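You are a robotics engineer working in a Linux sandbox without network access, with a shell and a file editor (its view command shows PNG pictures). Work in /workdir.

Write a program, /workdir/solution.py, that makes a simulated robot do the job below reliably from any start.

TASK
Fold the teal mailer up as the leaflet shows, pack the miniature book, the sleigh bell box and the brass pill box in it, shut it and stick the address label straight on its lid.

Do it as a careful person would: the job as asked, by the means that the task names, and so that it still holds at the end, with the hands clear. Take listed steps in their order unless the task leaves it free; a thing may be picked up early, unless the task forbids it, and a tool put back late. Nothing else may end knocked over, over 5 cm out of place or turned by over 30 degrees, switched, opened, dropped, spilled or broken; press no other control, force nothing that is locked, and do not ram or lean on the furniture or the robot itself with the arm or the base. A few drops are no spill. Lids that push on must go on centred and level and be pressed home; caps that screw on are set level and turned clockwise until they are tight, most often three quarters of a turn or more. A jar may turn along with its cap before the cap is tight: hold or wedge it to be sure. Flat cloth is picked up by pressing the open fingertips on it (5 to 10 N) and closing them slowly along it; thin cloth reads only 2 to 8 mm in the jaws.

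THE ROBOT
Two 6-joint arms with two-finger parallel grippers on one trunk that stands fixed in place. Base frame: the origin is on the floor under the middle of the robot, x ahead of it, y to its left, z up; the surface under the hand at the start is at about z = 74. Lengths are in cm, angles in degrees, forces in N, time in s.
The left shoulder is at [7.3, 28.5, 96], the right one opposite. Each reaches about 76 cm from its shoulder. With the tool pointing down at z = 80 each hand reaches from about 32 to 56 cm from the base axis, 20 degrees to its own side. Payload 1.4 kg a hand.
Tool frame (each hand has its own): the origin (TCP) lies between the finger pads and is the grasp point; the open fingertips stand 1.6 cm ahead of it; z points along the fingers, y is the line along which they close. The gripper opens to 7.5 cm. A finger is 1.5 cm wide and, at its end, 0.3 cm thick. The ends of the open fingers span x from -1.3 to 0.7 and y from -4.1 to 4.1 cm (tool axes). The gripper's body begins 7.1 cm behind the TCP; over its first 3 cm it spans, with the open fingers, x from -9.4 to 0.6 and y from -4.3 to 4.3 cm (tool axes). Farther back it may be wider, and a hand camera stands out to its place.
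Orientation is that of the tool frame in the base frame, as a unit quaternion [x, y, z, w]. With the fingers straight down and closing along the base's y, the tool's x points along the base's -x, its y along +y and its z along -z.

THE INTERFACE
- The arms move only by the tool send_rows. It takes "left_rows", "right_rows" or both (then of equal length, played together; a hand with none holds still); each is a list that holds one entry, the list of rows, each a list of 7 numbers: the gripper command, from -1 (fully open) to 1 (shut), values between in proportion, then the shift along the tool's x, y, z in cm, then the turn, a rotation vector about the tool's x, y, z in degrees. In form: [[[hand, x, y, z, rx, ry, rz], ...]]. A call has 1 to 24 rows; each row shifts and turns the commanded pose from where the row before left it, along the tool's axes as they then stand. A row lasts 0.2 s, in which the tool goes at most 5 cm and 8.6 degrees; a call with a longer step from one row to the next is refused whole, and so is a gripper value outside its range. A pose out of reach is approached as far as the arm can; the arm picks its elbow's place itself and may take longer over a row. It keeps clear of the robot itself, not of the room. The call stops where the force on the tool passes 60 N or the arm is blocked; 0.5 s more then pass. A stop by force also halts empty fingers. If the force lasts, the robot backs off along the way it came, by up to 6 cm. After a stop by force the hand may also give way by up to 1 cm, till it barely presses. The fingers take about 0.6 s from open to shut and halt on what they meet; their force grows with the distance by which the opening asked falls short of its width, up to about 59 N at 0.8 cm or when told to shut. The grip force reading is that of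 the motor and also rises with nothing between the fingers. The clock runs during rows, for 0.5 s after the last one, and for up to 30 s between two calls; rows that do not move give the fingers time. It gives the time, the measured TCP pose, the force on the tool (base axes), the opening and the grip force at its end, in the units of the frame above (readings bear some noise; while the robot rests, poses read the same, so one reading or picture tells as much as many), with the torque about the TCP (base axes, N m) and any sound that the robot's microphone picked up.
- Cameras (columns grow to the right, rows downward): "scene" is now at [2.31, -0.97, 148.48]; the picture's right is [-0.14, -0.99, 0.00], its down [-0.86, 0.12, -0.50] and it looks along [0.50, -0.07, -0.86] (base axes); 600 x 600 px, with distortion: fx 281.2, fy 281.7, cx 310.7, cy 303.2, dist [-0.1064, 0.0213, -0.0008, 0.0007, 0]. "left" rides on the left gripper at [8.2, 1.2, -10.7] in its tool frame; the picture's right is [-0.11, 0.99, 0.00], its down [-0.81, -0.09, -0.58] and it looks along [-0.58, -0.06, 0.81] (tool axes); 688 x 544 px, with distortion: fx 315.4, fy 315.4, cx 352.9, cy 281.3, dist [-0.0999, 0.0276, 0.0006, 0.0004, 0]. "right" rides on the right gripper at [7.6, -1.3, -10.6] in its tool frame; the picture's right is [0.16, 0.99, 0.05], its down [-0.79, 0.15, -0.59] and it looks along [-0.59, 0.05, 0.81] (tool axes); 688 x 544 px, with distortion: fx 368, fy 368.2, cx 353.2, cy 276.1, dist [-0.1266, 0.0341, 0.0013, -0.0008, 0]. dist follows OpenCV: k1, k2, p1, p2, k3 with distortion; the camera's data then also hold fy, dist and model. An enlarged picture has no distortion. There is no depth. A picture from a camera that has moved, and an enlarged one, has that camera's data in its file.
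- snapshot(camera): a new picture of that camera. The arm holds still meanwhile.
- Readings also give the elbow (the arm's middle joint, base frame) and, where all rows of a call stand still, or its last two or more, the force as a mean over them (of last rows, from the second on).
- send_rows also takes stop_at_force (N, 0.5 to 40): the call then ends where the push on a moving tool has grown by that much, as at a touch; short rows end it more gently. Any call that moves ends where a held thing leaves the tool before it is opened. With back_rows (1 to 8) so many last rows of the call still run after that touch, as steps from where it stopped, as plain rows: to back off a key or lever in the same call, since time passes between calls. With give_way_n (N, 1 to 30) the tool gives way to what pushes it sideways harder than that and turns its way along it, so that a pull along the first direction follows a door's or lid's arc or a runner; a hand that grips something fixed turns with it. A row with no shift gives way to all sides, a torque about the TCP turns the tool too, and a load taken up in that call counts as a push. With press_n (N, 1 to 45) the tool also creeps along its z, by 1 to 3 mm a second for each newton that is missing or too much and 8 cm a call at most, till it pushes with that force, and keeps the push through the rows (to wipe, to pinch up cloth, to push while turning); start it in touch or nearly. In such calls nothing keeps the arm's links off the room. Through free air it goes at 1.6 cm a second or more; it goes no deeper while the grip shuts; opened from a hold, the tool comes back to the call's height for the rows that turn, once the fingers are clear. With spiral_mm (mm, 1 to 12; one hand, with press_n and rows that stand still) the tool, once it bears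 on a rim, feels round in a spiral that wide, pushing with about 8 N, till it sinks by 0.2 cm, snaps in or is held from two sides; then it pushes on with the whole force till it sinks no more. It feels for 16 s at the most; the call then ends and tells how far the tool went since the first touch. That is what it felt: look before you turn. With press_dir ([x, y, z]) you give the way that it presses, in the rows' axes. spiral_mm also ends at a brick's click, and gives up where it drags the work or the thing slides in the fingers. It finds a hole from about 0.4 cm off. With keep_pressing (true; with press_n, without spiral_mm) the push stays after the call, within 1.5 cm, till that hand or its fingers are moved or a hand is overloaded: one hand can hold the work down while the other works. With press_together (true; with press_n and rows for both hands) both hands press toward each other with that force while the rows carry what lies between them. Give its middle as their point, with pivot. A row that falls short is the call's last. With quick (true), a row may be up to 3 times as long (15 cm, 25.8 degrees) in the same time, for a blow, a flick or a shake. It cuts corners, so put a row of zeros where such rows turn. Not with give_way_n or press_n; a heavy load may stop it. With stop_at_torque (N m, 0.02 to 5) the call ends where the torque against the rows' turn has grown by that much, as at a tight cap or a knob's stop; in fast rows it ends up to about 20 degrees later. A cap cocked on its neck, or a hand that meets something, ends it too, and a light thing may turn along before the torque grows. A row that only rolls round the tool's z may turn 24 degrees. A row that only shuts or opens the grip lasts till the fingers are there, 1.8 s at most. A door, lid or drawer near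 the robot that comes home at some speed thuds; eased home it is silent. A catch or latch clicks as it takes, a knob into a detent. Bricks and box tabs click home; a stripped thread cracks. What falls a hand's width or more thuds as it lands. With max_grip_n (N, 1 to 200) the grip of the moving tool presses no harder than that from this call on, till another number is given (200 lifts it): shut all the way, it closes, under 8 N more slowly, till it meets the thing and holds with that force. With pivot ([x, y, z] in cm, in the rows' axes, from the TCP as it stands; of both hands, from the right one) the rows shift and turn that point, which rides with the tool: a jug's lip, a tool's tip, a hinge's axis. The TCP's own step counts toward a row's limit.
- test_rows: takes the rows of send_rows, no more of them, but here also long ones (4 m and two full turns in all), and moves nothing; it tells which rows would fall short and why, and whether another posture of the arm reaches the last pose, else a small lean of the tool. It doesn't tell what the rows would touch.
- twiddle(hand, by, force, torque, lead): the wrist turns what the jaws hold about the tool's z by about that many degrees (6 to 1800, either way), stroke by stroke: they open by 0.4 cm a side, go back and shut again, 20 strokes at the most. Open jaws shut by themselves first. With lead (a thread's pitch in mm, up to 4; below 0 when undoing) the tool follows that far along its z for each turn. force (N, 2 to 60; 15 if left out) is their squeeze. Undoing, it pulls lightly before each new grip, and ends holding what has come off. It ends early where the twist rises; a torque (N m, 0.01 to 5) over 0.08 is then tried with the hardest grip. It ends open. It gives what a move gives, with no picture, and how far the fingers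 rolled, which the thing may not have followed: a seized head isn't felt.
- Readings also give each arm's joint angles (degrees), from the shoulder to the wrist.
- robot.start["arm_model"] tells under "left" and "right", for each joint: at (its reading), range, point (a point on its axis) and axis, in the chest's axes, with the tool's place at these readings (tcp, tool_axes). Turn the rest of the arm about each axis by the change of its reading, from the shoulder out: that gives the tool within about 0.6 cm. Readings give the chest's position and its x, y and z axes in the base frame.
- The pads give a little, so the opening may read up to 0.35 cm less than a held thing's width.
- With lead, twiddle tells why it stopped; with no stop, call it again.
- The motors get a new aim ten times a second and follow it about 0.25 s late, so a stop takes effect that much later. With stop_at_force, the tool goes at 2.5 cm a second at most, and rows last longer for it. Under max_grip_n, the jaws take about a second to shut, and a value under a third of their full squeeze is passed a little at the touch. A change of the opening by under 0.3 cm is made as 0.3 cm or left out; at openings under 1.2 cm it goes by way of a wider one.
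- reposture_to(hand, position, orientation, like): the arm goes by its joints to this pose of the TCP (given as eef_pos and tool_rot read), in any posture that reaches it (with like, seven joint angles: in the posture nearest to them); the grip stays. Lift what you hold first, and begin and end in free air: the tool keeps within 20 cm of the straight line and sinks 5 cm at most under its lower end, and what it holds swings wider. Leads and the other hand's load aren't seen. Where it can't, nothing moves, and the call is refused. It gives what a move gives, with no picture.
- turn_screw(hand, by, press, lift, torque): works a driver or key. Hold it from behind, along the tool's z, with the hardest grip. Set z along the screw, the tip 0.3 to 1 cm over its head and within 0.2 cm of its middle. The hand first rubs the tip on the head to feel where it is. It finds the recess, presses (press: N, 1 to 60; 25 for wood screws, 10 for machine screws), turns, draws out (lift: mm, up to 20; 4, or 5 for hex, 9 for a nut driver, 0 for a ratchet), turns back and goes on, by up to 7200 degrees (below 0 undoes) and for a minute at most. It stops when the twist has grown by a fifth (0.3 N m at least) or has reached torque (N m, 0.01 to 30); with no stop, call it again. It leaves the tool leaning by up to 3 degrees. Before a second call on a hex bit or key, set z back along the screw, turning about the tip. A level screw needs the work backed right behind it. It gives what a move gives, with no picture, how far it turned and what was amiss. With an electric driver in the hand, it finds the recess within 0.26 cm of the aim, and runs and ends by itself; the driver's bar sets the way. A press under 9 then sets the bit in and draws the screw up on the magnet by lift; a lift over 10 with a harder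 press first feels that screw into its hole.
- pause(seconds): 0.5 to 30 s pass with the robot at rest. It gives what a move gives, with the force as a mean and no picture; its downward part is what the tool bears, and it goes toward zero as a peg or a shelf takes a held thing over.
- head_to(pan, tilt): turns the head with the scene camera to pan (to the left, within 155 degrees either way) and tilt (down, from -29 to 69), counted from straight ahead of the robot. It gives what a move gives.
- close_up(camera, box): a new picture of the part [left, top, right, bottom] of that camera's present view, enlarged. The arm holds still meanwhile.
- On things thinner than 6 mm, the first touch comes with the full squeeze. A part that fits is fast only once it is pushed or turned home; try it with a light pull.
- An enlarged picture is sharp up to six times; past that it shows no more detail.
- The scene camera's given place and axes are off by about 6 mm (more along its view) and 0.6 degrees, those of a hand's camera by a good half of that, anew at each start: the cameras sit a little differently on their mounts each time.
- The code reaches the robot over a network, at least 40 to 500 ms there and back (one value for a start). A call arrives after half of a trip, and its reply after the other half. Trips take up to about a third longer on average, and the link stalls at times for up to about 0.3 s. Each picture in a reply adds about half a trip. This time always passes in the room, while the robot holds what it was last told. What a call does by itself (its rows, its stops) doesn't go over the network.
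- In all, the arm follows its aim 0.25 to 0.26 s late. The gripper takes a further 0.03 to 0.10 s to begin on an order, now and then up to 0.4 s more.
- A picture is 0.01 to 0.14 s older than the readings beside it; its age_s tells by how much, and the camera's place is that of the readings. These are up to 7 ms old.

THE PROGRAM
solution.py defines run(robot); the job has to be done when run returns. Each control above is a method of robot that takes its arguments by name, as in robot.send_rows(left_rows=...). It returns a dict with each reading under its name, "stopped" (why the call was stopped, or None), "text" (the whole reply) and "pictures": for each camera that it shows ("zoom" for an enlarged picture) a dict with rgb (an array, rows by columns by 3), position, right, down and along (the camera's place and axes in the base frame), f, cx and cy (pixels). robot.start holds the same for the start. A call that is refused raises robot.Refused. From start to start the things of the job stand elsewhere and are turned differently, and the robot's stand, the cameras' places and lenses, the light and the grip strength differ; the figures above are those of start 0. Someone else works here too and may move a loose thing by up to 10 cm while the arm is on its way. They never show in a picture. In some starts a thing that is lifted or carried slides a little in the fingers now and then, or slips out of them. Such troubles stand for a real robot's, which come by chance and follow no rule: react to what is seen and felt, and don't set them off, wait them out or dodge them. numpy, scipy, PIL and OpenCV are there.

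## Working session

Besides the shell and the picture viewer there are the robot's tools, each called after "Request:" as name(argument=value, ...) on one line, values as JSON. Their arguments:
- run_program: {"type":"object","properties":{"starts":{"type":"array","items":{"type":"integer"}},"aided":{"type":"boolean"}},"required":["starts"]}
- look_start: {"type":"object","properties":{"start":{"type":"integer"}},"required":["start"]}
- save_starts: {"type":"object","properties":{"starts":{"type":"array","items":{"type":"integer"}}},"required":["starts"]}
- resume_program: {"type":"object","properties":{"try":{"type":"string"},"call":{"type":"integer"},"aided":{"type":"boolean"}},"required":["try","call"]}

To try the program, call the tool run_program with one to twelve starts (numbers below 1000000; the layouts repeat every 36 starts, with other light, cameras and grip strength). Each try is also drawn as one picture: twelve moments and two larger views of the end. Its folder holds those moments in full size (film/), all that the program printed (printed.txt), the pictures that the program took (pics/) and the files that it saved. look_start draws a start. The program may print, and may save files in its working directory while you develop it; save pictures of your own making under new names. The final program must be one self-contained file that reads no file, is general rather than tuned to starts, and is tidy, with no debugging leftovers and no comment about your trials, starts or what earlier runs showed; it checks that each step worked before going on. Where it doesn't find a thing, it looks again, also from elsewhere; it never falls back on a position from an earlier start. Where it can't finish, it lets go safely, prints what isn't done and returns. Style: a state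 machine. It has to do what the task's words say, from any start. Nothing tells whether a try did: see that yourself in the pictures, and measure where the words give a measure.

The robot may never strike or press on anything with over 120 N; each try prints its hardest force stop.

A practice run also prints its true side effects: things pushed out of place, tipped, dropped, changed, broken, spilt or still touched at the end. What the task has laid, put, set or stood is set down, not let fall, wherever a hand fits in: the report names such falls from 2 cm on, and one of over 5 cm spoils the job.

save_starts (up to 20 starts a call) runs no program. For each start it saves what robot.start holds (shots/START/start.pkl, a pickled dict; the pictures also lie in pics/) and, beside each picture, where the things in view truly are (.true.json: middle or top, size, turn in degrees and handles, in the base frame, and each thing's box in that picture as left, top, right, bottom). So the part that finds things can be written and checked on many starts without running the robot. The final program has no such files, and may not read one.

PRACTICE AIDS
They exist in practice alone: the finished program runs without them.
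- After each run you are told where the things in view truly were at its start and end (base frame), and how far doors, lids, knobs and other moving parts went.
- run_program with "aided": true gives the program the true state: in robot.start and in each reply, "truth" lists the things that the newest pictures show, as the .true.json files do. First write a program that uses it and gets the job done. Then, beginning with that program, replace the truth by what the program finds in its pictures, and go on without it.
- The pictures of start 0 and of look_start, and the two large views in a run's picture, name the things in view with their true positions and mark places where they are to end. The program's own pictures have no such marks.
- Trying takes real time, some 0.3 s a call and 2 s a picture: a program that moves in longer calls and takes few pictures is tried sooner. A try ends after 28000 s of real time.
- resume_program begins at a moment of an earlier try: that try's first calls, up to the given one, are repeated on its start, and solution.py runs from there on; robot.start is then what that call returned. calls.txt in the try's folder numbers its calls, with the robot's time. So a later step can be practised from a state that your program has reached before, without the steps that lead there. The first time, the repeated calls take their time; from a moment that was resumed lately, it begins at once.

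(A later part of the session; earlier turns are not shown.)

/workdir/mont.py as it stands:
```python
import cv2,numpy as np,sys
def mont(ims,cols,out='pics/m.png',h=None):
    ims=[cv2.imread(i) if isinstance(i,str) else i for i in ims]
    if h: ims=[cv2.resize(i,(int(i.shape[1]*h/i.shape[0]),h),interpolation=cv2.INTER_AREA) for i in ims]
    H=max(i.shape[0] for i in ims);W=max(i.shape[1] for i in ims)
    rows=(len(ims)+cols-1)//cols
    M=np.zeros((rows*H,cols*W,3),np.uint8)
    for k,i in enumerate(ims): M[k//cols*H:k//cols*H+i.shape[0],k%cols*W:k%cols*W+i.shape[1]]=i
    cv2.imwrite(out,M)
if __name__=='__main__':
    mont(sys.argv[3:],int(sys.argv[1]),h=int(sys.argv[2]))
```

```bash
cd /workdir; cat src/g_fold.py
```

```text
# ---- Folding ---------------------------------------------------------------------------------------------------------

class Folding(Handling):
    """The steps that turn the blank into an open box."""

    def pry_wing(self, thrust):
        """Bends the lid's right wing up by the friction of a fingertip on its edge, easing the thrust as it rises."""
        arm, crease, R = self.rig.right, Crease(("wing", 1), {}, 19.6), turn(Y, 8) @ hand((0, -28), 78)
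        spot, angle = fingertip(R, X, 5.5), max(self.mailer.angles["wing", 1], 0)

        def edge(out, up, inward=0.0, down=0.0):
            return self.station(crease.at(0, WING + out, up - CARD), R, 5.5, -inward * X - down * Z, spot)

        def lifted(a, inward, up):
            push = up * crease.out(a + 90) - inward * crease.out(a)
            return self.station(hinge + WING * crease.out(a), R, 5.5, push, spot)

        def fingertip_now():
            return apply(inv(self.mailer.T) @ arm.pose(), spot)

        self.swing({arm: edge(1.0, 4.0)})
        self.work(arm, [edge(0.9, 0.45), edge(0.8, 0, 0, 1)], 3)
        self.work(arm, [edge(-0.2, 0, 2.5, down) for down in (1, 1, 1, 2)], 1.5)
        self.work(arm, [edge(-0.2, 0, thrust - 1, down) for down in (3.5, 3.5, 2, 1)], 3)
        self.feel('pushed', arm)
        hinge, up = fingertip_now() - WING * crease.out(angle), 0.5
        for _ in range(18):
            self.work(arm, [lifted(angle + 4, np.interp(angle, (14, 26), (thrust, 5.5)), up)] * 2, 3)
            chord = fingertip_now() - hinge
            self.feel(f'up {up:.1f} {angle:.0f}', arm)
            if abs(np.linalg.norm(chord) - WING) > 0.8:
                break
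            before, angle = angle, math.degrees(math.atan2(chord[2], chord[0]))
            up += 0.6 * (angle - before < 6)
            if angle > 44:
                break
        self.peek(f'pry {angle:.0f}', arm)
        self.work(arm, [edge(-0.8, 3.0, 1.5), edge(0.7, 3.6), edge(1.0, 6.0)], 4)

    def lift_wing(self):
        """Leaves the lid's right wing raised far enough for the fingers to take hold of it."""
        wing = ("wing", 1)
        self.look({"front": (0, 100), "back": (0, 100), wing: (-10, 110)})
        if self.mailer.angles["back"] < 10 and self.mailer.angles[wing] < 15:
            self.pin(self.rig.left, (-5, 17), hand((-25, -28), 75))
            for thrust in (9.5, 11.0, 12.0, 12.0):
                self.pry_wing(thrust if self.mailer.angles[wing] < 4 else 5.5)
                self.look({wing: (0, 110)}, arms=[self.rig.right])
                if self.mailer.angles[wing] >= 15:
                    break
            self.withdraw(-1)
        return self.mailer.angles["back"] >= 10 or self.mailer.angles[wing] >= 15

    def swerved(self, point, R):
        """An orientation of the right hand at a point, turned clockwise as far as its joints need."""
        return max((turn(Z, -swerve) @ R for swerve in range(0, 25, 3)),
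                   key=lambda R: min(self.rig.right.joints_for(self.station(point, R).pose)[1], 8))

    def on_wing(self, back, depth=2.3, opening=0.0, push=0.0, tip=0.0):
        """The right hand's station on the lid's wing, with the blank tipped up about its front crease."""
        wing, skew = (np.interp(back + tip, (0, 30, 60, 90, 115, 140), row)
                      for row in ((29, 27, 20, 10, -6, -26 - 6 * self.attempt), (-15, -12, -2, 10, 17, 22)))
        places = folded({"back": back, "lid": 3 * push, ("wing", 1): wing + tip / 10})
        point = apply(places["wing", 1], (14.05 - depth, 18.6, CARD / 2))
        R = self.swerved(point, places["wing", 1][:3, :3] @ pointing(turn(Z, skew) @ X, Y))
        tipped = about(-HALF_WIDE * Y, X, tip)
        return self.station(apply(tipped, point), tipped[:3, :3] @ R, opening, push * (tipped @ places["lid"])[:3, 2])

    def pinch_wing(self, back):
        """Slides the right hand onto the raised wing and grips it, with the back wall at an angle."""
        arm, wing = self.rig.right, ("wing", 1)
        slope = max(np.interp(back, (0, 60), (30, 12)), self.mailer.angles[wing] - 12)
        edge = Crease(wing, self.mailer.angles, 18.1).at(self.mailer.angles[wing], WING, -0.55 - 0.8 * (back > 10))
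        wrist = turn(Z, np.interp(back, (20, 90), (-15, 10))) @ X
        R = self.swerved(edge, turn(X, back) @ turn(Y, -slope) @ pointing(wrist, Y))

        def near(depth, opening):
            return self.station(edge + depth * R[:, 2], R, opening, spot=fingertip(R, turn(X, back) @ -Z, opening))

        self.swing({arm: near(-3, 3.0)})
        self.work(arm, [near(-1, 3.0), near(2.2, 3.0)], 3)
        if self.shut(arm, [near(2.2, 1.2), self.on_wing(back)], 18, 2) < 0.1:
            raise Trouble("the fingers miss the lid's wing")

    def release_wing(self, back):
        """The fingers spread as they draw back, or else the wing would ride along on the lower one."""
        stations = [self.on_wing(back, opening=2.5)] * 4 + [self.on_wing(back, depth, 4.4) for depth in (0.3, -3)]
        self.rig.move({self.rig.right: stations}, 6, max_grip_n=200)

    def crease_front(self):
        """Pins the front wall and tips the rest of the blank up by the wing, which leaves the wall a little raised."""
        arm = self.rig.right
        if self.mailer.angles["front"] < 14:
            self.pin(self.rig.left, (-3, -7.8), hand((-22, -10), 30), force=22)
            self.pinch_wing(0)
            top = 42 + 4 * self.attempt
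            self.work(arm, [self.on_wing(7 * share, push=1.3 * share, tip=tip)
                            for share, tip in ((0.5, 6), (1, 14), (1, 24), (1, 33), (1, top))], 5)
            self.peek('tipped', arm)
            self.rig.wait(3)
            self.work(arm, [self.on_wing(3, tip=30), self.on_wing(0, tip=20)], 5)
            self.withdraw(-1)
            self.peek('unpinned', arm)
            self.rig.move({arm: [self.on_wing(0, tip=tip) for tip in (10, 0)]}, 5)
            self.peek('laid', arm)
            self.release_wing(0)
            self.peek('released', arm)
            self.withdraw(1)
            self.look({"front": (0, 60), ("wing", 1): (15, 40)}, 3)
        return self.mailer.angles["front"] >= 12

    def raise_front(self):
        """Pushes the front wall well past upright, so that it stands once it has sprung back."""
        arm, start = self.rig.right, self.mailer.angles["front"]
        crease, R = Crease("front", {}, 2.5), hand((20, -16), 180)

        def on(a, gap=0.0, push=0.0):
            shaft, overlap = max(a, 74), np.interp(a, (70, 130), (2.1, 1.1))
            point = crease.at(a, 6.24) - overlap * crease.out(shaft) - 0.35 * crease.out(shaft + 90) - gap * Y
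            return self.station(np.r_[point[:2], max(point[2], 0.7)], R, 0.0, push * crease.out(max(a + 90, 140)))

        if start <= 68:
            self.pin(self.rig.left, (1, 4.5), hand((-40, -3), 75), force=24)
            self.swing({arm: raised(on(start, 1.5), 4)})
            self.sight(arm, reaches=(1.5,))
            self.work(arm, [raised(on(start, 1.8), 2), on(start, 1.5), on(start)], 4)
            self.peek('under', arm)
            self.work(arm, [on(a, push=5.5 + 0.5 * self.attempt) for a in np.linspace(start + 3, 141, 11)], 3)
            self.peek('over', arm)
            self.rig.wait(15)
            self.work(arm, [on(a) for a in range(140, 59, -20)] + [backed(on(60), 5)], 6)
            self.withdraw(1, -1)
            self.look({"front": (0, 110)})
        return self.mailer.angles["front"] > 68

    def clear_back(self):
        """Slides the blank back if it has strayed from where the back wall can be raised."""
        return self.lies_at(self.work_place(39.5, (-3, 5), ROOM_FOR_BACK), 2.5) or self.place_blank()

    def back_stands(self):
        """Whether the back wall is up, and the lid's wing flat enough to let the side flap by."""
        return self.mailer.angles["back"] > 64 and self.mailer.angles["wing", 1] < 13 + 2 * self.attempt

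    def raise_back(self):
        """Swings the back wall well past upright by the lid's wing; the pinning hand makes way halfway."""
        arm, back = self.rig.right, max(self.mailer.angles["back"], 0)
        if self.back_stands():
            return True
        self.pin(self.rig.left, (-4, -1), hand((-25, -22), 85))
        self.pinch_wing(back)
        self.work(arm, [self.on_wing(max(angle, back), push=2.6) for angle in (8, 20, 30, 45, 60, 78)], 5)
        self.peek(78, arm)
        self.work(arm, [self.on_wing(60, push=1), self.on_wing(max(42, back))], 5)
        self.mailer.angles.update({"back": max(42, back), ("wing", 1): 19})
        self.withdraw(-1)
        self.pin(self.rig.left, (-21.8, -0.6), hand((-17, 0), 0), OPEN, 30)
        self.work(arm, [self.on_wing(max(angle, back), push=2.3) for angle in (55, 70, 85, 100, 115, 128, 139)], 5)
        self.peek(139, arm)
        self.rig.wait(12)
        self.work(arm, [self.on_wing(angle) for angle in (130, 115, 100, 85)], 6)
        self.release_wing(85)
        self.mailer.angles["back"] = 78
        self.withdraw(1, -1)
        self.look({"front": (50, 110), "back": (0, 110), ("wing", 1): (-20, 40)}, 3)
        return self.back_stands()

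    def push_ear(self, ear, over):
        """Swings an ear to an angle, holds it there and lets it spring back."""
        (kind, s), arm, start = ear, self.arms[ear[1]], self.mailer.angles[ear]
        front = kind == "front ear"
        crease = Crease(ear, self.mailer.angles, -7.0 if front else 7.0)
        upward = Crease(ear, self.mailer.angles, -8.0 if front else 8.0).centre - crease.centre
        fixtures = Boxes(self.fixtures.values())
        wing = Boxes([box for name, *box in zip(NAMES, self.mailer.places(), OUTLINES) if name == ("wing", s)])
        # The hand's leans and heading: the usual first ones, the last ones, and first ones that dodge obstacles.
        if front:
            usual, last, dodges = (40, -12, 98), (55, -8, 120), block((40,), (-12, -7, -2, 3), (98,))
        else:
            usual, last, dodges = (35, 5, 93), (50, -33, 53), block((22, 35), range(-35, 6, 10), (0, 45, 93, 120))

        def leaning(first, angle, gap=0.0, force=0.0, beyond=0.0):
            R = sided(s, *(np.interp(angle, (0, 160), pair) for pair in zip(first, last)))
            radius = np.interp(angle, (0, 90, 150), (3.5, 3.8, 4.3)) + beyond
            clear = max(1.1 + 0.05 * abs(first[1] - usual[1]) - 0.28 * beyond, 0.6 * beyond) + 0.3 * self.attempt
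            point = crease.at(angle, radius, -0.6 - gap * clear) + beyond * upward
            return self.station(point, R, 0.0, force * crease.out(angle + 90))

        def merit(first):
            stations = (leaning(first, start, 1, beyond=3), leaning(first, start, 1), leaning(first, 90),
                        backed(leaning(first, 70), 7))
            rooms = [min(arm.room(T, fixtures), 4 * arm.room(T, wing) + 2.5) for T, _, _ in stations]
            return min(2.5, *rooms) - np.abs(first - usual) @ (0.015, 0.015, 0.003)

        dodge = max(dodges, key=merit)
        on = partial(leaning, dodge)
        self.swing({arm: on(start, 1, beyond=3)})
        self.work(arm, [on(start, 1), on(start)], 6)
        self.work(arm, [on(angle, force=1.6) for angle in np.linspace(start + 12, over, 8)], 4)
        self.peek(f'ear {dodge} {merit(dodge):.1f}', arm)
        self.rig.wait(5)
        self.work(arm, [on(angle) for angle in np.linspace(over - 15, 70, 4)] + [backed(on(70), 7)], 7)

    def fold_ears(self, s):
        """Folds in those of one side's two ears that do not stand square yet."""
        ears = {("front ear", s): 156, ("back ear", s): 162}
        self.look(dict.fromkeys(ears, (-10, 130)))
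        loose = [ear for ear in ears if self.mailer.angles[ear] < 84]
        if loose:
            self.slide_box((-7, 7), ROOM_FOR_EARS if s < 0 else flipped(ROOM_FOR_EARS))
            self.pin(self.arms[-s], (-2.5 * s, -1), sided(-s, 0, -25), 5.0)
            for ear in loose:
                self.push_ear(ear, ears[ear] + 3 * self.attempt)
                self.mailer.angles[ear] = 92
            self.withdraw(s, -s)
            self.look({"front": (40, 100), "back": (40, 100), **dict.fromkeys(ears, (0, 130))})
        return all(self.mailer.angles[ear] >= 84 - 2 * self.attempt for ear in ears)

    def clear_ears(self):
        """Where the flat right flap keeps the box too near the things on its left, bends it up to clear the tray."""
        if self.clearance(ROOM_FOR_EARS)(self.work_place(40.5, (-7, 7), ROOM_FOR_EARS)) < 0.3:
            return True
        return self.slide_box((-3, 10), ROOM_FOR_FLAP) and self.raise_flap(1)

    def behind_flap(self, s, angle, radius=10.3, force=0.0):
        """The shut fingertips' station on a circle about a side flap's lowest crease."""
        crease, R = Crease(("outer", s), {}, -0.3), sided(s, np.interp(angle, (20, 110), (38, 20)), -22)
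        return self.station(crease.at(angle, radius), R, 0.0, force * crease.out(angle + 90))

    def look_at_side(self, s):
        """Measures a side flap as it lies or has sprung back; a rolled one that does not lean out is seated."""
        creases, rolled = [("outer", s), ("top", s), ("inner", s)], self.curl(s) > 170
        pictures = self.look({} if s in self.seated else {creases[0]: (0, 92)})

        def fit(angles):
            return agreement(self.mailer.places(dict(zip(creases, angles))), pictures, carried_by(creases[0]), 0.35)

        best = max(((outer, share * curl, (1 - share) * curl)
                    for outer, curl, share in product(range(0, 61, 3), range(0, 127, 6), (0.5, 0.85))), key=fit)
        log('side', best, fit(best))
        if rolled and self.mailer.angles[creases[0]] > 62 and fit(best) < 10:
            self.seated.add(s)
        self.mailer.angles.update(zip(creases, (90, 90, 90) if s in self.seated else best))

    def curl(self, s):
        """How far a side wall's inner half is rolled over; 180 is all the way."""
        return self.mailer.angles["top", s] + self.mailer.angles["inner", s]

    def raise_flap(self, s):
        """Tips the box up by its front wall, gets the other hand's fingertips under a side flap and bends that up."""
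        arm, holder, on = self.arms[s], self.arms[-s], partial(self.behind_flap, s)
        self.look_at_side(s)
        if self.curl(s) > 45:
            return True
        if self.mailer.angles["outer", s] < 25:
            self.grip_front(-s)
            self.swing({arm: on(20, 16.5)})
            self.rig.move({holder: [self.on_front(-s, tip=4.5)] * 3, arm: [on(15, 15.5), on(3, 14.2), on(4, 12.0)]}, 4)
            self.peek('under', arm)
            self.rig.move({holder: [self.on_front(-s, tip=4.5), self.on_front(-s, down=6.0)],
                           arm: [on(12, 11.0, 0.5), on(25, force=1.5)]}, 3)
            self.work(arm, [on(angle, force=1.5) for angle in (35, 50, 65, 80, 92)], 4)
            self.peek('bent', arm)
            self.work(arm, [on(70), on(45), on(25, 15)], 8)
            self.release_front(-s)
            self.withdraw(s)
            self.look_at_side(s)
        return self.mailer.angles["outer", s] >= 25

    def press_ears(self, s):
        """Stands the front and back walls upright by pressing the fingers' flanks down on the two ears of one side.

        The ears are brought square under a light load: askew, they would act as a toggle and shove the box aside.
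        """
        arm, place, creases = self.arms[s], self.mailer.T, ("front", "back", ("front ear", s), ("back ear", s))
        fixtures = Boxes(self.fixtures.values())

        def spots(angles, along):
            places = folded(dict(zip(creases, angles)))
            x, y = np.array([12.42, 11.76]) + along * np.array([2.48, -1.36])
            return [apply(places[ear], (s * x, way * y, CARD / 2)) for ear, way in zip(creases[2:], (-1, 1))]

        def leaning(lean, swerve, angles, force=0.0, lift=0.0):
            near, far = spots(angles, along)
            R = turn(np.cross(Y, unit(far - near)), math.degrees(1)) @ turn(Z, s * swerve) @ sided(s, lean, 0, 0)
            point = (near + far) / 2 + (lift - 0.025 * force) * Z
            return self.station(point, R, np.linalg.norm(far - near) - 0.25, -force * Z, FLANK)

        def merit(turns):
            rooms = [arm.room(leaning(*turns, angles, 22).pose, fixtures) for angles in (start, goal)]
            return min(1.5, *rooms) + np.dot(turns, (0.12, -0.1))

        start, goal = np.array([self.mailer.angles[name] for name in creases]), np.array([88.0, 88.0, 84.0, 84.0])
        along = next((t for t in np.arange(0.3, 1, 0.02) if np.linalg.norm(np.subtract(*spots(start, t))) < 7.6), 1.0)
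        on = partial(leaning, *max(product((45, 41, 37), range(0, 15, 2)), key=merit))
        log('lean', on.args, merit(on.args))
        self.swing({arm: on(start, lift=7)})
        self.rig.move({arm: [on(start, lift=1.0)]})
        self.rig.move({arm: [on(start + share * (goal - start), 15 * share) for share in np.linspace(0, 1, 9)]}, 2)
        for tolerance in (0, 4, 5, 7):
            self.peek(f'pressed 22 {goal.round()}', arm)
            self.look(dict(zip(creases, [(50, 100)] * 2 + [(65, 120)] * 2)), arms=self.arms.values())
            angles = np.array([self.mailer.angles[name] for name in creases])
            lack = 88 - np.r_[angles[:2], [angles[2:].mean()] * 2]
            if apart(place, self.mailer.T)[0] > 2.2 or np.abs(lack[:2]).max() > 15:
                break
            if np.abs(lack).max() < tolerance:
                return
            # The box turns along with the hand, so the hand goes by the box's first place.
            goal, self.mailer.T = np.clip(goal + (0.85, 0.85, 0.7, 0.7) * lack, 72, 99), place
            self.rig.move({arm: [on(goal, force) for force in (15, 15, 15, 22, 22)]}, 2)
        raise Trouble("the front and back walls do not stand upright")

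    def roll_side(self, s, brace):
        """Stands a side wall up and rolls its inner half over the ears, while the other hand holds the mailer."""
        arm, place, self.rig.clicks = self.arms[s], self.mailer.T, 0
        work, crease = partial(self.work, arm, brace=brace), Crease(("outer", s), {}, -0.3)

        def rolling(angle, lean, gap=9.0):
            top, radius = min(angle - 12, 90), np.interp(angle, (62, 85, 102, 135, 150), (4.0, 2.4, 2.0, 3.0, 4.2))
            roll = Crease(("inner", s), {("outer", s): 89, ("top", s): top}, -0.3)
            push = 13 / (radius + 0.3) * roll.out(angle - top + 90) * [angle < 90, 1, 1] - (gap < 1) * 2.0 * s * X
            point, R = roll.at(angle - top, radius, -0.15), sided(s, lean, -25)
            opening = min(OPEN, (HALF_LONG + CARD / 2 + gap - s * point[0]) / math.cos(math.radians(lean)))
            return self.station(point, R, opening, push, fingertip(R, -s * X, opening))

        def nudging(angle, force=0.0, radius=7.5):
            R, push = sided(s, 42, -25), force * crease.out(angle + 90)
            return self.station(crease.at(angle, radius), R, 3.5, push, fingertip(R, -s * X, 3.5))

        def gathering(angle, force=0.0):
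            lean, radius = (np.interp(angle, (5, 32, 89), row) for row in ((30, 45, 24), (6.3, 5.0, 5.0)))
            R, push = sided(s, lean, -25), force * crease.out(angle + 90)
            return self.station(crease.at(max(angle, 6), radius, -0.2), R, OPEN, push, fingertip(R, s * X, OPEN))

        def pinching(opening, lean, down=0.0):
            R, push = sided(s, -lean, -25), 0.1 * lean * s * X - down * Z
            return self.station((10.1 * s, -0.3, 1.1), R, opening, push, fingertip(R, s * X, max(opening, 1.1)))

        # Creases soften as they are bent: the more the flap is curled already, the lower it has to be pushed.
        start = self.mailer.angles["outer", s]
        if self.curl(s) > 80:
            self.swing({arm: raised(backed(gathering(start - 20), 4), 4)})
            work([gathering(start - 20), gathering(start - 5)], 6)
            work([gathering(angle, 2.5) for angle in np.linspace(start + 5, 89, 5)], 3)
        elif self.curl(s) > 25:
            self.swing({arm: nudging(25, radius=11)})
            work([nudging(30), *(nudging(angle, 1.8) for angle in (45, 60, 75, 90, 106))], 3)
            self.peek('nudged', arm)
            work([rolling(85, 27, 0)], 3)
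        else:
            self.swing({arm: self.behind_flap(s, start - 15, 13)})
            work([self.behind_flap(s, angle, 10.6, force)
                  for angle, force in np.linspace((start - 10, 0), (108, 1.2), 6)], 4)
            work([rolling(62, 20)], 1.5)
            work([rolling(75, 24), rolling(85, 27), rolling(85, 27, 0)], 3)
        self.peek('rolling', arm)
        self.mailer.angles.update({("top", s): 70, ("inner", s): 20})
        self.look({("outer", s): (60, 92)}, 2.5)
        if apart(place, self.mailer.T)[0] > 1.8:
            raise Trouble("the box slides from under the holding hand")
        work([rolling(85, 27, 0), rolling(102, 24, 0), rolling(118, 15, 0), rolling(135, 6, 0.1)], 2)
        self.peek('135', arm)
        work([rolling(150, 1, 0.2), *[pinching(3.6, 2, 2.5)] * 3], 2)
        self.peek('low', arm)
        rocking = [pinching(0.0, lean, 1) for lean in np.repeat([2, -5, 2], [6, 2, 4])]
        for force in (22, 36, 60):
            self.rig.move({arm: rocking}, 1, max_grip_n=force)
            self.peek('squeezed', arm)
            if arm.opening < 1.15:
                break
        if not 0.6 < arm.opening < 1.15:
            raise Trouble("a side wall does not roll over")
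        self.mailer.angles.update({"front": 89, "back": 90, ("outer", s): 90, ("top", s): 90, ("inner", s): 90,
                                   ("front ear", s): 90, ("back ear", s): 90})
        self.rig.move({arm: [pinching(1.5, 2)] * 4})
        return self.seat_tabs(s)

    def seat_tabs(self, s):
        """The fingers hold a rolled wall's tabs over their slots without clamping it; the palm clicks them home."""
        arm = self.arms[s]

        def palming(lift, opening, force=0.0):
            point = EAR_X * s, -3.3, 6.7 + lift - 0.02 * force
            return self.station(point, sided(s, 0, -46), opening, -force * Z, PALM)

        for opening, load in ((0.88, 0), (0.88, 7), (0.95, 0), (0.8, 12), (0.8, 0), (0.95, 4), (1.02, 0), (0.7, 7)):
            self.rig.move({arm: [palming(0.8, arm.grip), *[palming(0.8, 1.5)] * 3]}, 2, PALM)
            self.rig.move({arm: [palming(0.8 * (load == 0), gap, load) for gap in [1.5] + [opening] * 5]}, 2, PALM)
            self.peek(f'leaned {opening}', arm)
            self.rig.move({arm: [palming(0, opening, 27)] * 4}, 2, PALM)
            self.peek(f'palm {apply(inv(self.mailer.T) @ arm.pose(), PALM).round(1)}', arm)
            if self.rig.clicks >= 2:
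                self.seated.add(s)
                break
        leaving = [palming(0, opening, 3), *[palming(0, 2.5, 3)] * 4, palming(2, 4), palming(8, 4)]
        self.rig.move({arm: leaving}, 5, PALM, max_grip_n=200)
        self.withdraw(s, -s)
        log('clicks', self.rig.clicks)
        self.look_at_side(s)
        return s in self.seated

    def first_side(self):
        if 1 in self.seated:
            return True
        self.look({(ear, s): (70, 120) for ear in ("front ear", "back ear") for s in (-1, 1)})
        self.look({"front": (40, 100), "back": (40, 100)})
        self.press_ears(-1)
        return self.roll_side(1, brace=0.0)

    def second_side(self):
        if -1 in self.seated:
            return True
        self.pin(self.rig.right, (5.5, -0.5), sided(1, 10, -23))
        return self.roll_side(-1, brace=0.5)

    def on_front(self, s, opening=0.0, height=3.4, tip=0.0, down=0.0):
        """A hand's station astride the front wall, with the box tipped toward that hand's side."""
        angle, tipped = min(self.mailer.angles["front"], 90), about(20 * s * X, s * Y, tip)
        R = tipped[:3, :3] @ turn(X, 90 - angle) @ sided(s, 20, 0, 180)
        return self.station(apply(tipped, Crease("front", {}, -1.8 * s).at(angle, height)), R, opening, -down * Z)

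    def grip_front(self, s):
        arm = self.arms[s]
        self.swing({arm: self.on_front(s, 4.5, 11)})
        self.rig.move({arm: [self.on_front(s, 4.5)]}, 6)
        if not 0.1 < self.shut(arm, [self.on_front(s)], 22) < 0.8:
            raise Trouble("the fingers miss the front wall")

    def release_front(self, s):
        away = [self.on_front(s), *[self.on_front(s, 4.0)] * 5, self.on_front(s, 4.0, 11)]
        self.rig.move({self.arms[s]: away}, max_grip_n=200)
        self.withdraw(s)

    def slide_box(self, span, room):
        """Takes the box by its front wall and slides it, facing the robot, to where it has room."""
        goal = self.work_place(40.5, span, room)
        if not self.lies_at(goal, 1.2):
            self.grip_front(1)
            self.mailer.T = goal
            self.rig.move({self.rig.right: [self.on_front(1)] * 4}, 5)
            self.release_front(1)
            self.look()
        return self.lies_at(goal, 2)
```

```bash
cd /workdir; cat src/k_main.py src/g_0hand.py
```

```text
# ---- The state machine -----------------------------------------------------------------------------------------------

# A state's action, which tells whether its check passed, and the state to go back to if not (None: itself).
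State = namedtuple("State", "action fallback", defaults=(None,))
ATTEMPTS = 8


class Job(Labelling):
    """The state machine: each state that passes its check leads to the next one."""

    def __init__(self, robot):
        super().__init__(robot)
        self.troubles = Trouble, robot.Refused, ValueError, cv2.error

    def states(self):
        return {
            "find the blank": State(self.find_blank),
            "survey the table": State(self.survey),
            "calibrate the left arm": State(partial(self.calibrate, -1)),
            "calibrate the right arm": State(partial(self.calibrate, 1)),
            "lay the blank ready": State(self.place_blank),
            "lift the lid's wing": State(self.lift_wing, "lay the blank ready"),
            "crease the front wall": State(self.crease_front, "lay the blank ready"),
            "raise the front wall": State(self.raise_front, "lay the blank ready"),
            "make room for the back wall": State(self.clear_back),
            "raise the back wall": State(self.raise_back, "lay the blank ready"),
            "fold the right ears in": State(partial(self.fold_ears, 1)),
            "make room for the left ears": State(self.clear_ears),
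            "fold the left ears in": State(partial(self.fold_ears, -1)),
            "make room for the right side": State(partial(self.slide_box, (-3, 10), ROOM_FOR_FLAP)),
            "bend the right side up": State(partial(self.raise_flap, 1), "fold the right ears in"),
            "roll the right side over": State(self.first_side, "fold the left ears in"),
            "set the left ears again": State(partial(self.fold_ears, -1)),
            "make room for the left side": State(partial(self.slide_box, (-10, 3), flipped(ROOM_FOR_FLAP))),
            "bend the left side up": State(partial(self.raise_flap, -1), "set the left ears again"),
            "roll the left side over": State(self.second_side, "make room for the left side"),
            "make room for packing": State(partial(self.slide_box, (-7, 4), ROOM_FOR_PACKING + ROOM_FOR_LID)),
            "pack the pill box": State(partial(self.pack, PILL_BOX, 0)),
            "pack the sleigh bell box": State(partial(self.pack, BELL_BOX, -1)),
            "pack the book": State(partial(self.pack, BOOK, 1)),
            "make room for the lid": State(partial(self.slide_box, (-8, 5), ROOM_FOR_LID)),
            "fold the right wing": State(partial(self.fold_wing, 1)),
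            "fold the left wing": State(partial(self.fold_wing, -1)),
            "fold the tuck flap": State(self.fold_tuck),
            "lower the lid": State(self.lower_lid),
            "shut the lid": State(self.close_lid),
            "turn the box to the label": State(self.face_label),
            "peel the label": State(self.peel_label),
            "lay the label on the lid": State(self.lay_label, "peel the label"),
            "press the label down straight": State(self.press_label),
        }

    def let_go(self):
        """Sets down what a hand carries, frees both hands and takes them to rest."""
        for arm in sorted(self.arms.values(), key=lambda arm: -arm.push[2]):
            T, opening = arm.pose(), min(arm.opening + 1.5, OPEN) if 0.02 < arm.opening - arm.grip else None
            if arm.grip == 0 and arm.opening > 3:
                T = pose(p=(self.table + 0.8 - apply(T, TIP)[2]) * Z) @ T
                with suppress(*self.troubles):
                    self.rig.move({arm: [T]}, 3, stop_at_force=12)
                T = arm.pose()
            with suppress(*self.troubles):
                if T[2, 3] < self.table + 24:
                    clear = pose(p=2 * Z - 6 * T[:3, 2]) @ T
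                    self.rig.move({arm: [T, *[Station(T, opening)] * 3, clear]}, 4, max_grip_n=200)
            for _ in range(2):
                with suppress(*self.troubles):
                    self.rest(arm)
                    break
                with suppress(*self.troubles):
                    self.rig.move({arm: [pose(p=2 * Z - 8 * arm.side * Y) @ arm.pose()]}, 5, stop_at_force=15)

    def run(self, name=None, stop=None):
        states = self.states()
        names, failures = list(states), dict.fromkeys(states, 0)
        name = name or names[0]
        while name and name != stop:
            self.attempt = min(failures[name], 3)
            log('STATE', name, self.attempt or '')
            try:
                passed = states[name].action()
                if not passed:
                    print(f"The check failed after trying to {name}")
            except self.troubles as trouble:
                log('TROUBLE', [f'{f.name}:{f.lineno}' for f in traceback.extract_tb(trouble.__traceback__)][1:], trouble)
                print(f"Trouble trying to {name}: {trouble}")
                self.let_go()
                passed = False
            failures[name] += not passed
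            if failures[name] >= ATTEMPTS:
                self.let_go()
                print("Not done: " + ", ".join(names[names.index(name):]))
                return
            name = [*names, None][names.index(name) + 1] if passed else states[name].fallback or name
            self.checkpoint(name)


# ---- Handling the mailer ---------------------------------------------------------------------------------------------

def sided(side, outward, back, heading=90.0):
    """A hand's orientation in the mailer's frame, given for the right hand and mirrored for the left."""
    return hand((side * outward, back), 90 + side * (heading - 90))


def pointing(wrist, bulge):
    """The orientation with the wrist in one direction from the fingertips and the bulge toward another."""
    z = -unit(wrist)
    x = -unit(bulge - z * (z @ bulge))
    return np.c_[x, np.cross(z, x), z]


def fingertip(R, toward, opening):
    """The inner corner of the finger that lies farther along a direction."""
    return TIP + np.sign(R[:, 1] @ toward) * opening / 2 * Y


class Crease:
    """Places and directions about one panel's crease, in the mailer's frame."""

    def __init__(self, name, angles, along):
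        parent, point, outward, _ = PANELS[name]
        place = folded(angles)[parent]
        self.centre = apply(place, np.array([*point, CARD / 2]) + along * np.abs(np.cross(outward, Z)))
        self.flat, self.up = place[:3, :3] @ outward, place[:3, 2]

    def out(self, angle):
        return polar(1, angle) @ [self.flat, self.up]

    def at(self, angle, radius, lift=0.0):
        return self.centre + radius * self.out(angle) + lift * self.out(angle + 90)


def flipped(room):
    return [(-x, *rest) for x, *rest in room]


# Free space that the hands need beside the mailer, as balls (x, y, z, radius) in its frame.
ROOM_FOR_BACK = [(-25, y, 4, 1.5) for y in (-5, 4)] + [(-34, 0, 10.4, 2.8), (-32, -3, 18, 5), (23, 7, 4.5, 2.6)]
ROOM_FOR_EARS = [(-24, y, 7, 4) for y in (-14, -6, 6, 11)] + [(-19, 11, 9, 4), (-27, 12, 14, 4)]
ROOM_FOR_FLAP = [(26, y, 1, 1.2) for y in (-2, 2)] + [(32, y, 7, 3.7) for y in (-12, -6, 0, 8)] + [(-24, 4, 15, 4.5)]
ROOM_FOR_PACKING = [(19, y, 1, 3) for y in (-6, 0, 6, 12)]
ROOM_FOR_LID = [(-27, y, 12.5, 3) for y in (2, 8, 14)] + [(-16, y, 3, 3) for y in (-6, 0, 6)]
# Nooks in the blank's edge that take a fingertip: x, y, z and the direction in which each opens.
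NOOKS = {s: [(s * x, y, 0, 90 + s * (way - 90)) for x, y, way in
             ((15.7, -6.85, -45), (11.2, 12.65, 22), (15.7, 6.85, 45), (9.5, 23.5, 37))] for s in (-1, 1)}
NOOK_PAIRS = [(NOOKS[-1][1], NOOKS[1][1])] + [(NOOKS[s][0], other) for s in (-1, 1) for other in NOOKS[-s][1:]]


class Handling(Bench):
    """Ways to hold the mailer and to move it about."""

    def station(self, point, R, opening=None, push=(0, 0, 0), spot=TIP):
        """A station that is given in the mailer's frame."""
        return Station(self.mailer.T @ tip_at(point, R, spot), opening, self.mailer.T[:3, :3] @ push)

    def pin(self, arm, point, R, opening=0.0, force=26.0):
        """Presses the mailer onto the table with a hand's fingertips."""
        point = np.array([*point, CARD][:3])
        R = max((turn(X, -lean) @ R for lean in range(0, 16, 3)),
                key=lambda R: min(arm.camera_room(self.station(point, R, push=-force * Z)), 1.2))
        for _ in range(3):
            place = self.mailer.T
            self.swing({arm: self.station(point + 6 * Z - 4 * R[:, 2], R, opening)})
            self.look(slide=1.0)
            if apart(place, self.mailer.T)[0] < 1.5:
                break
        self.sight(arm)
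        self.rig.move({arm: [self.station(point + 1.5 * Z, R)]})
        self.rig.move({arm: [self.station(point - 0.5 * Z, R)]}, 3)
        for load in (8, min(force, arm.hardest_push(arm.aim))):
            self.feel(f'pin before {load}', arm)
            self.rig.move({arm: [self.station(point - 0.65 * Z, R, push=-load * Z)]}, 4)
            if apart(arm.pose() @ pose(p=TIP), arm.aim @ pose(p=TIP))[0] > 2.2:
                raise Trouble("the fingertips slip off the mailer")
        self.feel('pinned', arm)

    def withdraw(self, *sides):
        """Takes hands to rest one after the other, first lifting one that pins the mailer."""
        for arm in map(self.arms.get, sides):
            if arm.push[2] < 0:
                shifts = 0.6 * Z, 2 * Z, 7 * Z - 4 * arm.aim[:3, 2]
                self.rig.move({arm: [pose(p=shift) @ arm.aim for shift in shifts]})
            self.rest(arm)

    def shut(self, arm, stations, force, speed=10.0):
        """Shuts a hand along stations with a limited force; gives the opening once the fingers stand still."""
        self.rig.move({arm: stations + stations[-1:] * 4}, speed, max_grip_n=force)
        for _ in range(4):
            before = arm.opening
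            self.rig.move({arm: stations[-1:] * 3})
            log('shut', before, arm.opening)
            if before - arm.opening < 0.06:
                break
        return arm.opening

    def work(self, arm, stations, speed, brace=0.5):
        """Moves one hand while the other, which pins the mailer, leans against a share of its push."""
        other = self.arms[-arm.side]
        braces = [Station(other.aim, None, (-brace * x, -brace * y, other.push[2])) for _, _, (x, y, _) in stations]
        self.rig.move({arm: stations, other: braces}, speed)

    def steer(self, arm, stations, speed, lowest=0.0):
        """Works along stations down to a height, adding to each push most of what held the hand back before."""
        extra = np.zeros(3)
        for T, opening, push in stations:
            self.work(arm, [Station(T, opening, push + extra)], speed)
            self.peek(f'steer {(arm.pose() - arm.aim)[:3, 3].round(1)}', arm)
            if arm.pose()[2, 3] < lowest:
                break
            extra = np.clip(extra + 0.7 * (arm.pushing() - arm.push), -5, 5)

    def clearance(self, room):
        """A function that tells for a place by how much the mailer and the room beside it run into things."""
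        places = np.array([*folded(self.mailer.angles).values()])
        rim = [(*apply(places[k], point), 1.8) for point, k in zip(RIM[::5], RIM_PANEL[::5])
               if math.hypot(*point[:2]) > 10]
        balls = np.array(rim + list(room))
        weights = np.repeat([2.0, 1.0], [len(rim), len(room)])
        pillars = [(Boxes([(frame, np.vstack([corners + 99 * Z, corners - 99 * Z]))]),
                    apply(frame, corners)[:, 2].max() - self.table) for frame, corners in self.fixtures.values()]

        def crowding(T):
            middles, (heights, radii) = apply(T, balls[:, :3]), balls.T[2:]
            overlap = weights * np.max([np.minimum(radii - pillar.gaps(middles), 4 * (top + radii - heights))
                                        for pillar, top in pillars], axis=0)
            return sum(part.max(initial=0) ** 2 for part in (overlap[balls[:, 0] > 0], overlap[balls[:, 0] <= 0]))

        return crowding

    def best_place(self, ideal, room, yaws=(0,), nearer=0.0):
        """The place near an ideal one that leaves the most room."""
        crowding = self.clearance(room)

        def shifted(x, y, yaw):
            return twist([x, y, 0, 0, 0, yaw], ideal[:3, 3]) @ ideal

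        return shifted(*min(product((-nearer, 0, 1, 2, 3), range(-20, 23), yaws),
                            key=lambda move: crowding(shifted(*move)) + np.square(np.divide(move, (3, 18, 6))).sum()))

    def plan_drag(self, goal, pairs):
        """Chooses a pair of holds, and for each hand the most upright orientation that has room."""
        places = [self.mailer.T, goal]
        obstacles, halfway = [self.obstacles(place=place) for place in places], between(*places, 0.5)

        def hooks(arm, hold, line):
            swivel = math.degrees(math.atan2(*(apply(halfway, hold[:3]) - arm.kinematics.base)[1::-1]))
            for heading, lean in product(range(-90, 91, 30), (-12, 0, 8, 16, 24, 32)):
                R = turn(Z, swivel) @ hand((-lean, 0), heading)
                merit = min(1.5, np.linalg.norm(line) / 2 - np.abs(unit(line) @ R) @ (10.7, 4, 0))
                if merit > 0:
                    merit = min(merit, *(arm.room(tip_at(apply(place, hold[:3] + lift * Z), R), around)
                                         for place, around in zip(places, obstacles) for lift in (0, 5)))
                    yield merit - 0.03 * abs(lean) - 0.2 * abs(unit(line) @ R[:, 0]), (hold, R)

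        plans = []
        for rank, pair in enumerate(pairs):
            holds = sorted(np.array(pair), key=lambda hold: -apply(halfway, hold[:3])[1])
            line = halfway[:3, :3] @ (holds[0] - holds[1])[:3]
            if unit(line)[1] > 0.55:
                merits, chosen = zip(*(max(hooks(arm, hold, line), key=lambda found: found[0])
                                       for arm, hold in zip(self.arms.values(), holds)))
                plans.append((min(merits) + unit(line)[1] - 0.3 * (rank > 0), dict(zip(self.arms.values(), chosen))))
        if not plans:
            raise Trouble("the mailer offers no hold for both hands")
        log('plan', *[(round(float(m), 1), *[(*h[:2].tolist(), round(math.degrees(math.acos(-R[2, 2] * .999999)))) for h, R in p.values()]) for m, p in sorted(plans, key=lambda p: -p[0])[:1]])
        return max(plans, key=lambda plan: plan[0])[1]

    def drag(self, goal, pairs, squeeze=0.0):
        """Slides the mailer to a place between both hands' fingertips, which skim the table without rubbing on it."""
        start, hooks = self.mailer.T, self.plan_drag(goal, pairs)
        lifts = dict.fromkeys(hooks, 0.0)

        def on(arm, share, out=0.0, lift=0.0, down=0.0):
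            (hold, R), T = hooks[arm], between(start, goal, share)
            outward, lowest = T[:3, :3] @ turn(Z, hold[3]) @ X, TIP - np.clip(3 * R[2], -1, 1) * (0.4, 0.2, 0)
            return Station(tip_at(apply(T, hold[:3]) + out * outward + (lift + lifts[arm]) * Z, R, lowest),
                           0.0, -down * Z - squeeze * (out == 0) * outward)

        def both(steps, speed):
            self.rig.move({arm: [on(arm, *step) for step in steps] for arm in hooks}, speed)

        self.swing({arm: on(arm, 0, 1.5, 6) for arm in hooks})
        both([(0, 1.5, 1.2)], 10)
        both([(0, 1.5, 0), (0, 1.5, -0.4, 1.0)], 2)
        levels = {arm: arm.pose()[2, 3] + 0.05 for arm in hooks}
        lifts.update({arm: levels[arm] - on(arm, 0).pose[2, 3] for arm in hooks})
        log('touch', np.array([*lifts.values()]))
        travel = 0.1 + max(apart(on(arm, 0).pose, on(arm, 1).pose)[0] for arm in hooks)
        shares = np.linspace(0, 1 + 0.3 / travel, math.ceil(travel / 1.5) + 1)
        for step in [(0, 1.5), *zip(shares), (shares[-1],)]:
            both([step], 3)
            log('skim', *[np.r_[(arm.pose() - arm.aim)[:2, 3], arm.pose()[2, 3] - levels[arm], lifts[arm]] for arm in hooks])
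            for arm in hooks:
                height = arm.pose()[2, 3] - levels[arm]
                if np.linalg.norm((arm.aim - arm.pose())[:2, 3]) > 0.7:
                    lifts[arm] += 0.1
                    levels[arm] += max(height, 0)
                elif height > 0.13:
                    lifts[arm] -= height - 0.07
        both([(1, 0.6), (1, 1.0, 1.0)], 3)
        both([(1, 1.5, 7)], 12)
        self.mailer.T = goal
        self.rest(*hooks)
        self.look(slide=3)
        log('dragged', goal[:2, 3], rotvec(goal)[2], truth_text())

    def work_place(self, nearest, span, room):
        """A place nearby, within a span from right to left if it can be, where the mailer faces the robot."""
        self.look()
        x, y = np.clip(apply(self.mailer.T, 5 * Y)[:2] - (5, 0), (nearest, span[0]), (43, span[1]))
        goal = self.best_place(pose(turn(Z, -90), (x, y, self.table)), room, range(-9, 10, 3), x - nearest)
        log('goal', goal[:2, 3], rotvec(goal)[2])
        return goal

    def lies_at(self, goal, slack=1.0):
        return np.divide(apart(self.mailer.T, goal), (1.3, 3.5)).max() < slack

    def place_blank(self):
        """Turns the blank to face the robot, stroke by stroke, and slides it to where it has room."""
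        if self.mailer.angles["front"] > 60:
            return self.slide_box((-3, 5), ROOM_FOR_BACK)
        goal, slack = self.work_place(39.5, (-3, 5), ROOM_FOR_BACK), 1.0
        for _ in range(8):
            if self.lies_at(goal, slack):
                return True
            step, askew = goal, apart(self.mailer.T, goal)[1]
            if askew > 40:
                middle, share = pose(p=5 * Y), 1 / math.ceil(askew / 40)
                step = self.best_place(between(self.mailer.T @ middle, goal @ middle, share) @ inv(middle), [])
            elif self.lies_at(goal, 4):
                slack += 0.5
            self.drag(step, NOOK_PAIRS)
        return False
```

```bash
cd /workdir; cat zs.py; grep -n -i "click\|sound\|stopp" runs/133_start224/calls.txt | head -20; head -5 runs/133_start224/calls.txt; wc -l runs/133_start224/calls.txt; ls runs/133_start224/pics | wc -l; ls runs/133_start224
```

```text
import sys,glob,os
from mont import mont
run,a,b,n=sys.argv[1],int(sys.argv[2]),int(sys.argv[3]),int(sys.argv[4])
kinds=sys.argv[5].split(',') if len(sys.argv)>5 else ['zoom']
fs=sorted((int(os.path.basename(f).split('_')[0]),f) for k in kinds for f in glob.glob(f'runs/{run}/pics/*_{k}.png'))
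fs=[x for x in fs if a<=x[0]<=b]
import numpy as np,cv2
if len(fs)>n: fs=[fs[int(round(i))] for i in np.linspace(0,len(fs)-1,n)]
cols=6 if len(fs)>16 else 4 if len(fs)>6 else 3 if len(fs)>4 else 2
h=1500//cols
ims=[]
for k,f in fs:
    i=cv2.imread(f); s=h/max(i.shape[:2]); i=cv2.resize(i,None,fx=s,fy=s,interpolation=cv2.INTER_AREA)
    cv2.putText(i,str(k),(4,18),0,0.6,(0,255,255),2); ims.append(i)
mont(ims,cols)
1 3.7 s send_rows
2 4.7 s reposture_to
3 5.6 s reposture_to
4 6.9 s head_to
5 7.1 s snapshot
734 runs/133_start224/calls.txt
358
calls.txt
film
film.png
pics
printed.txt
solution.py
```

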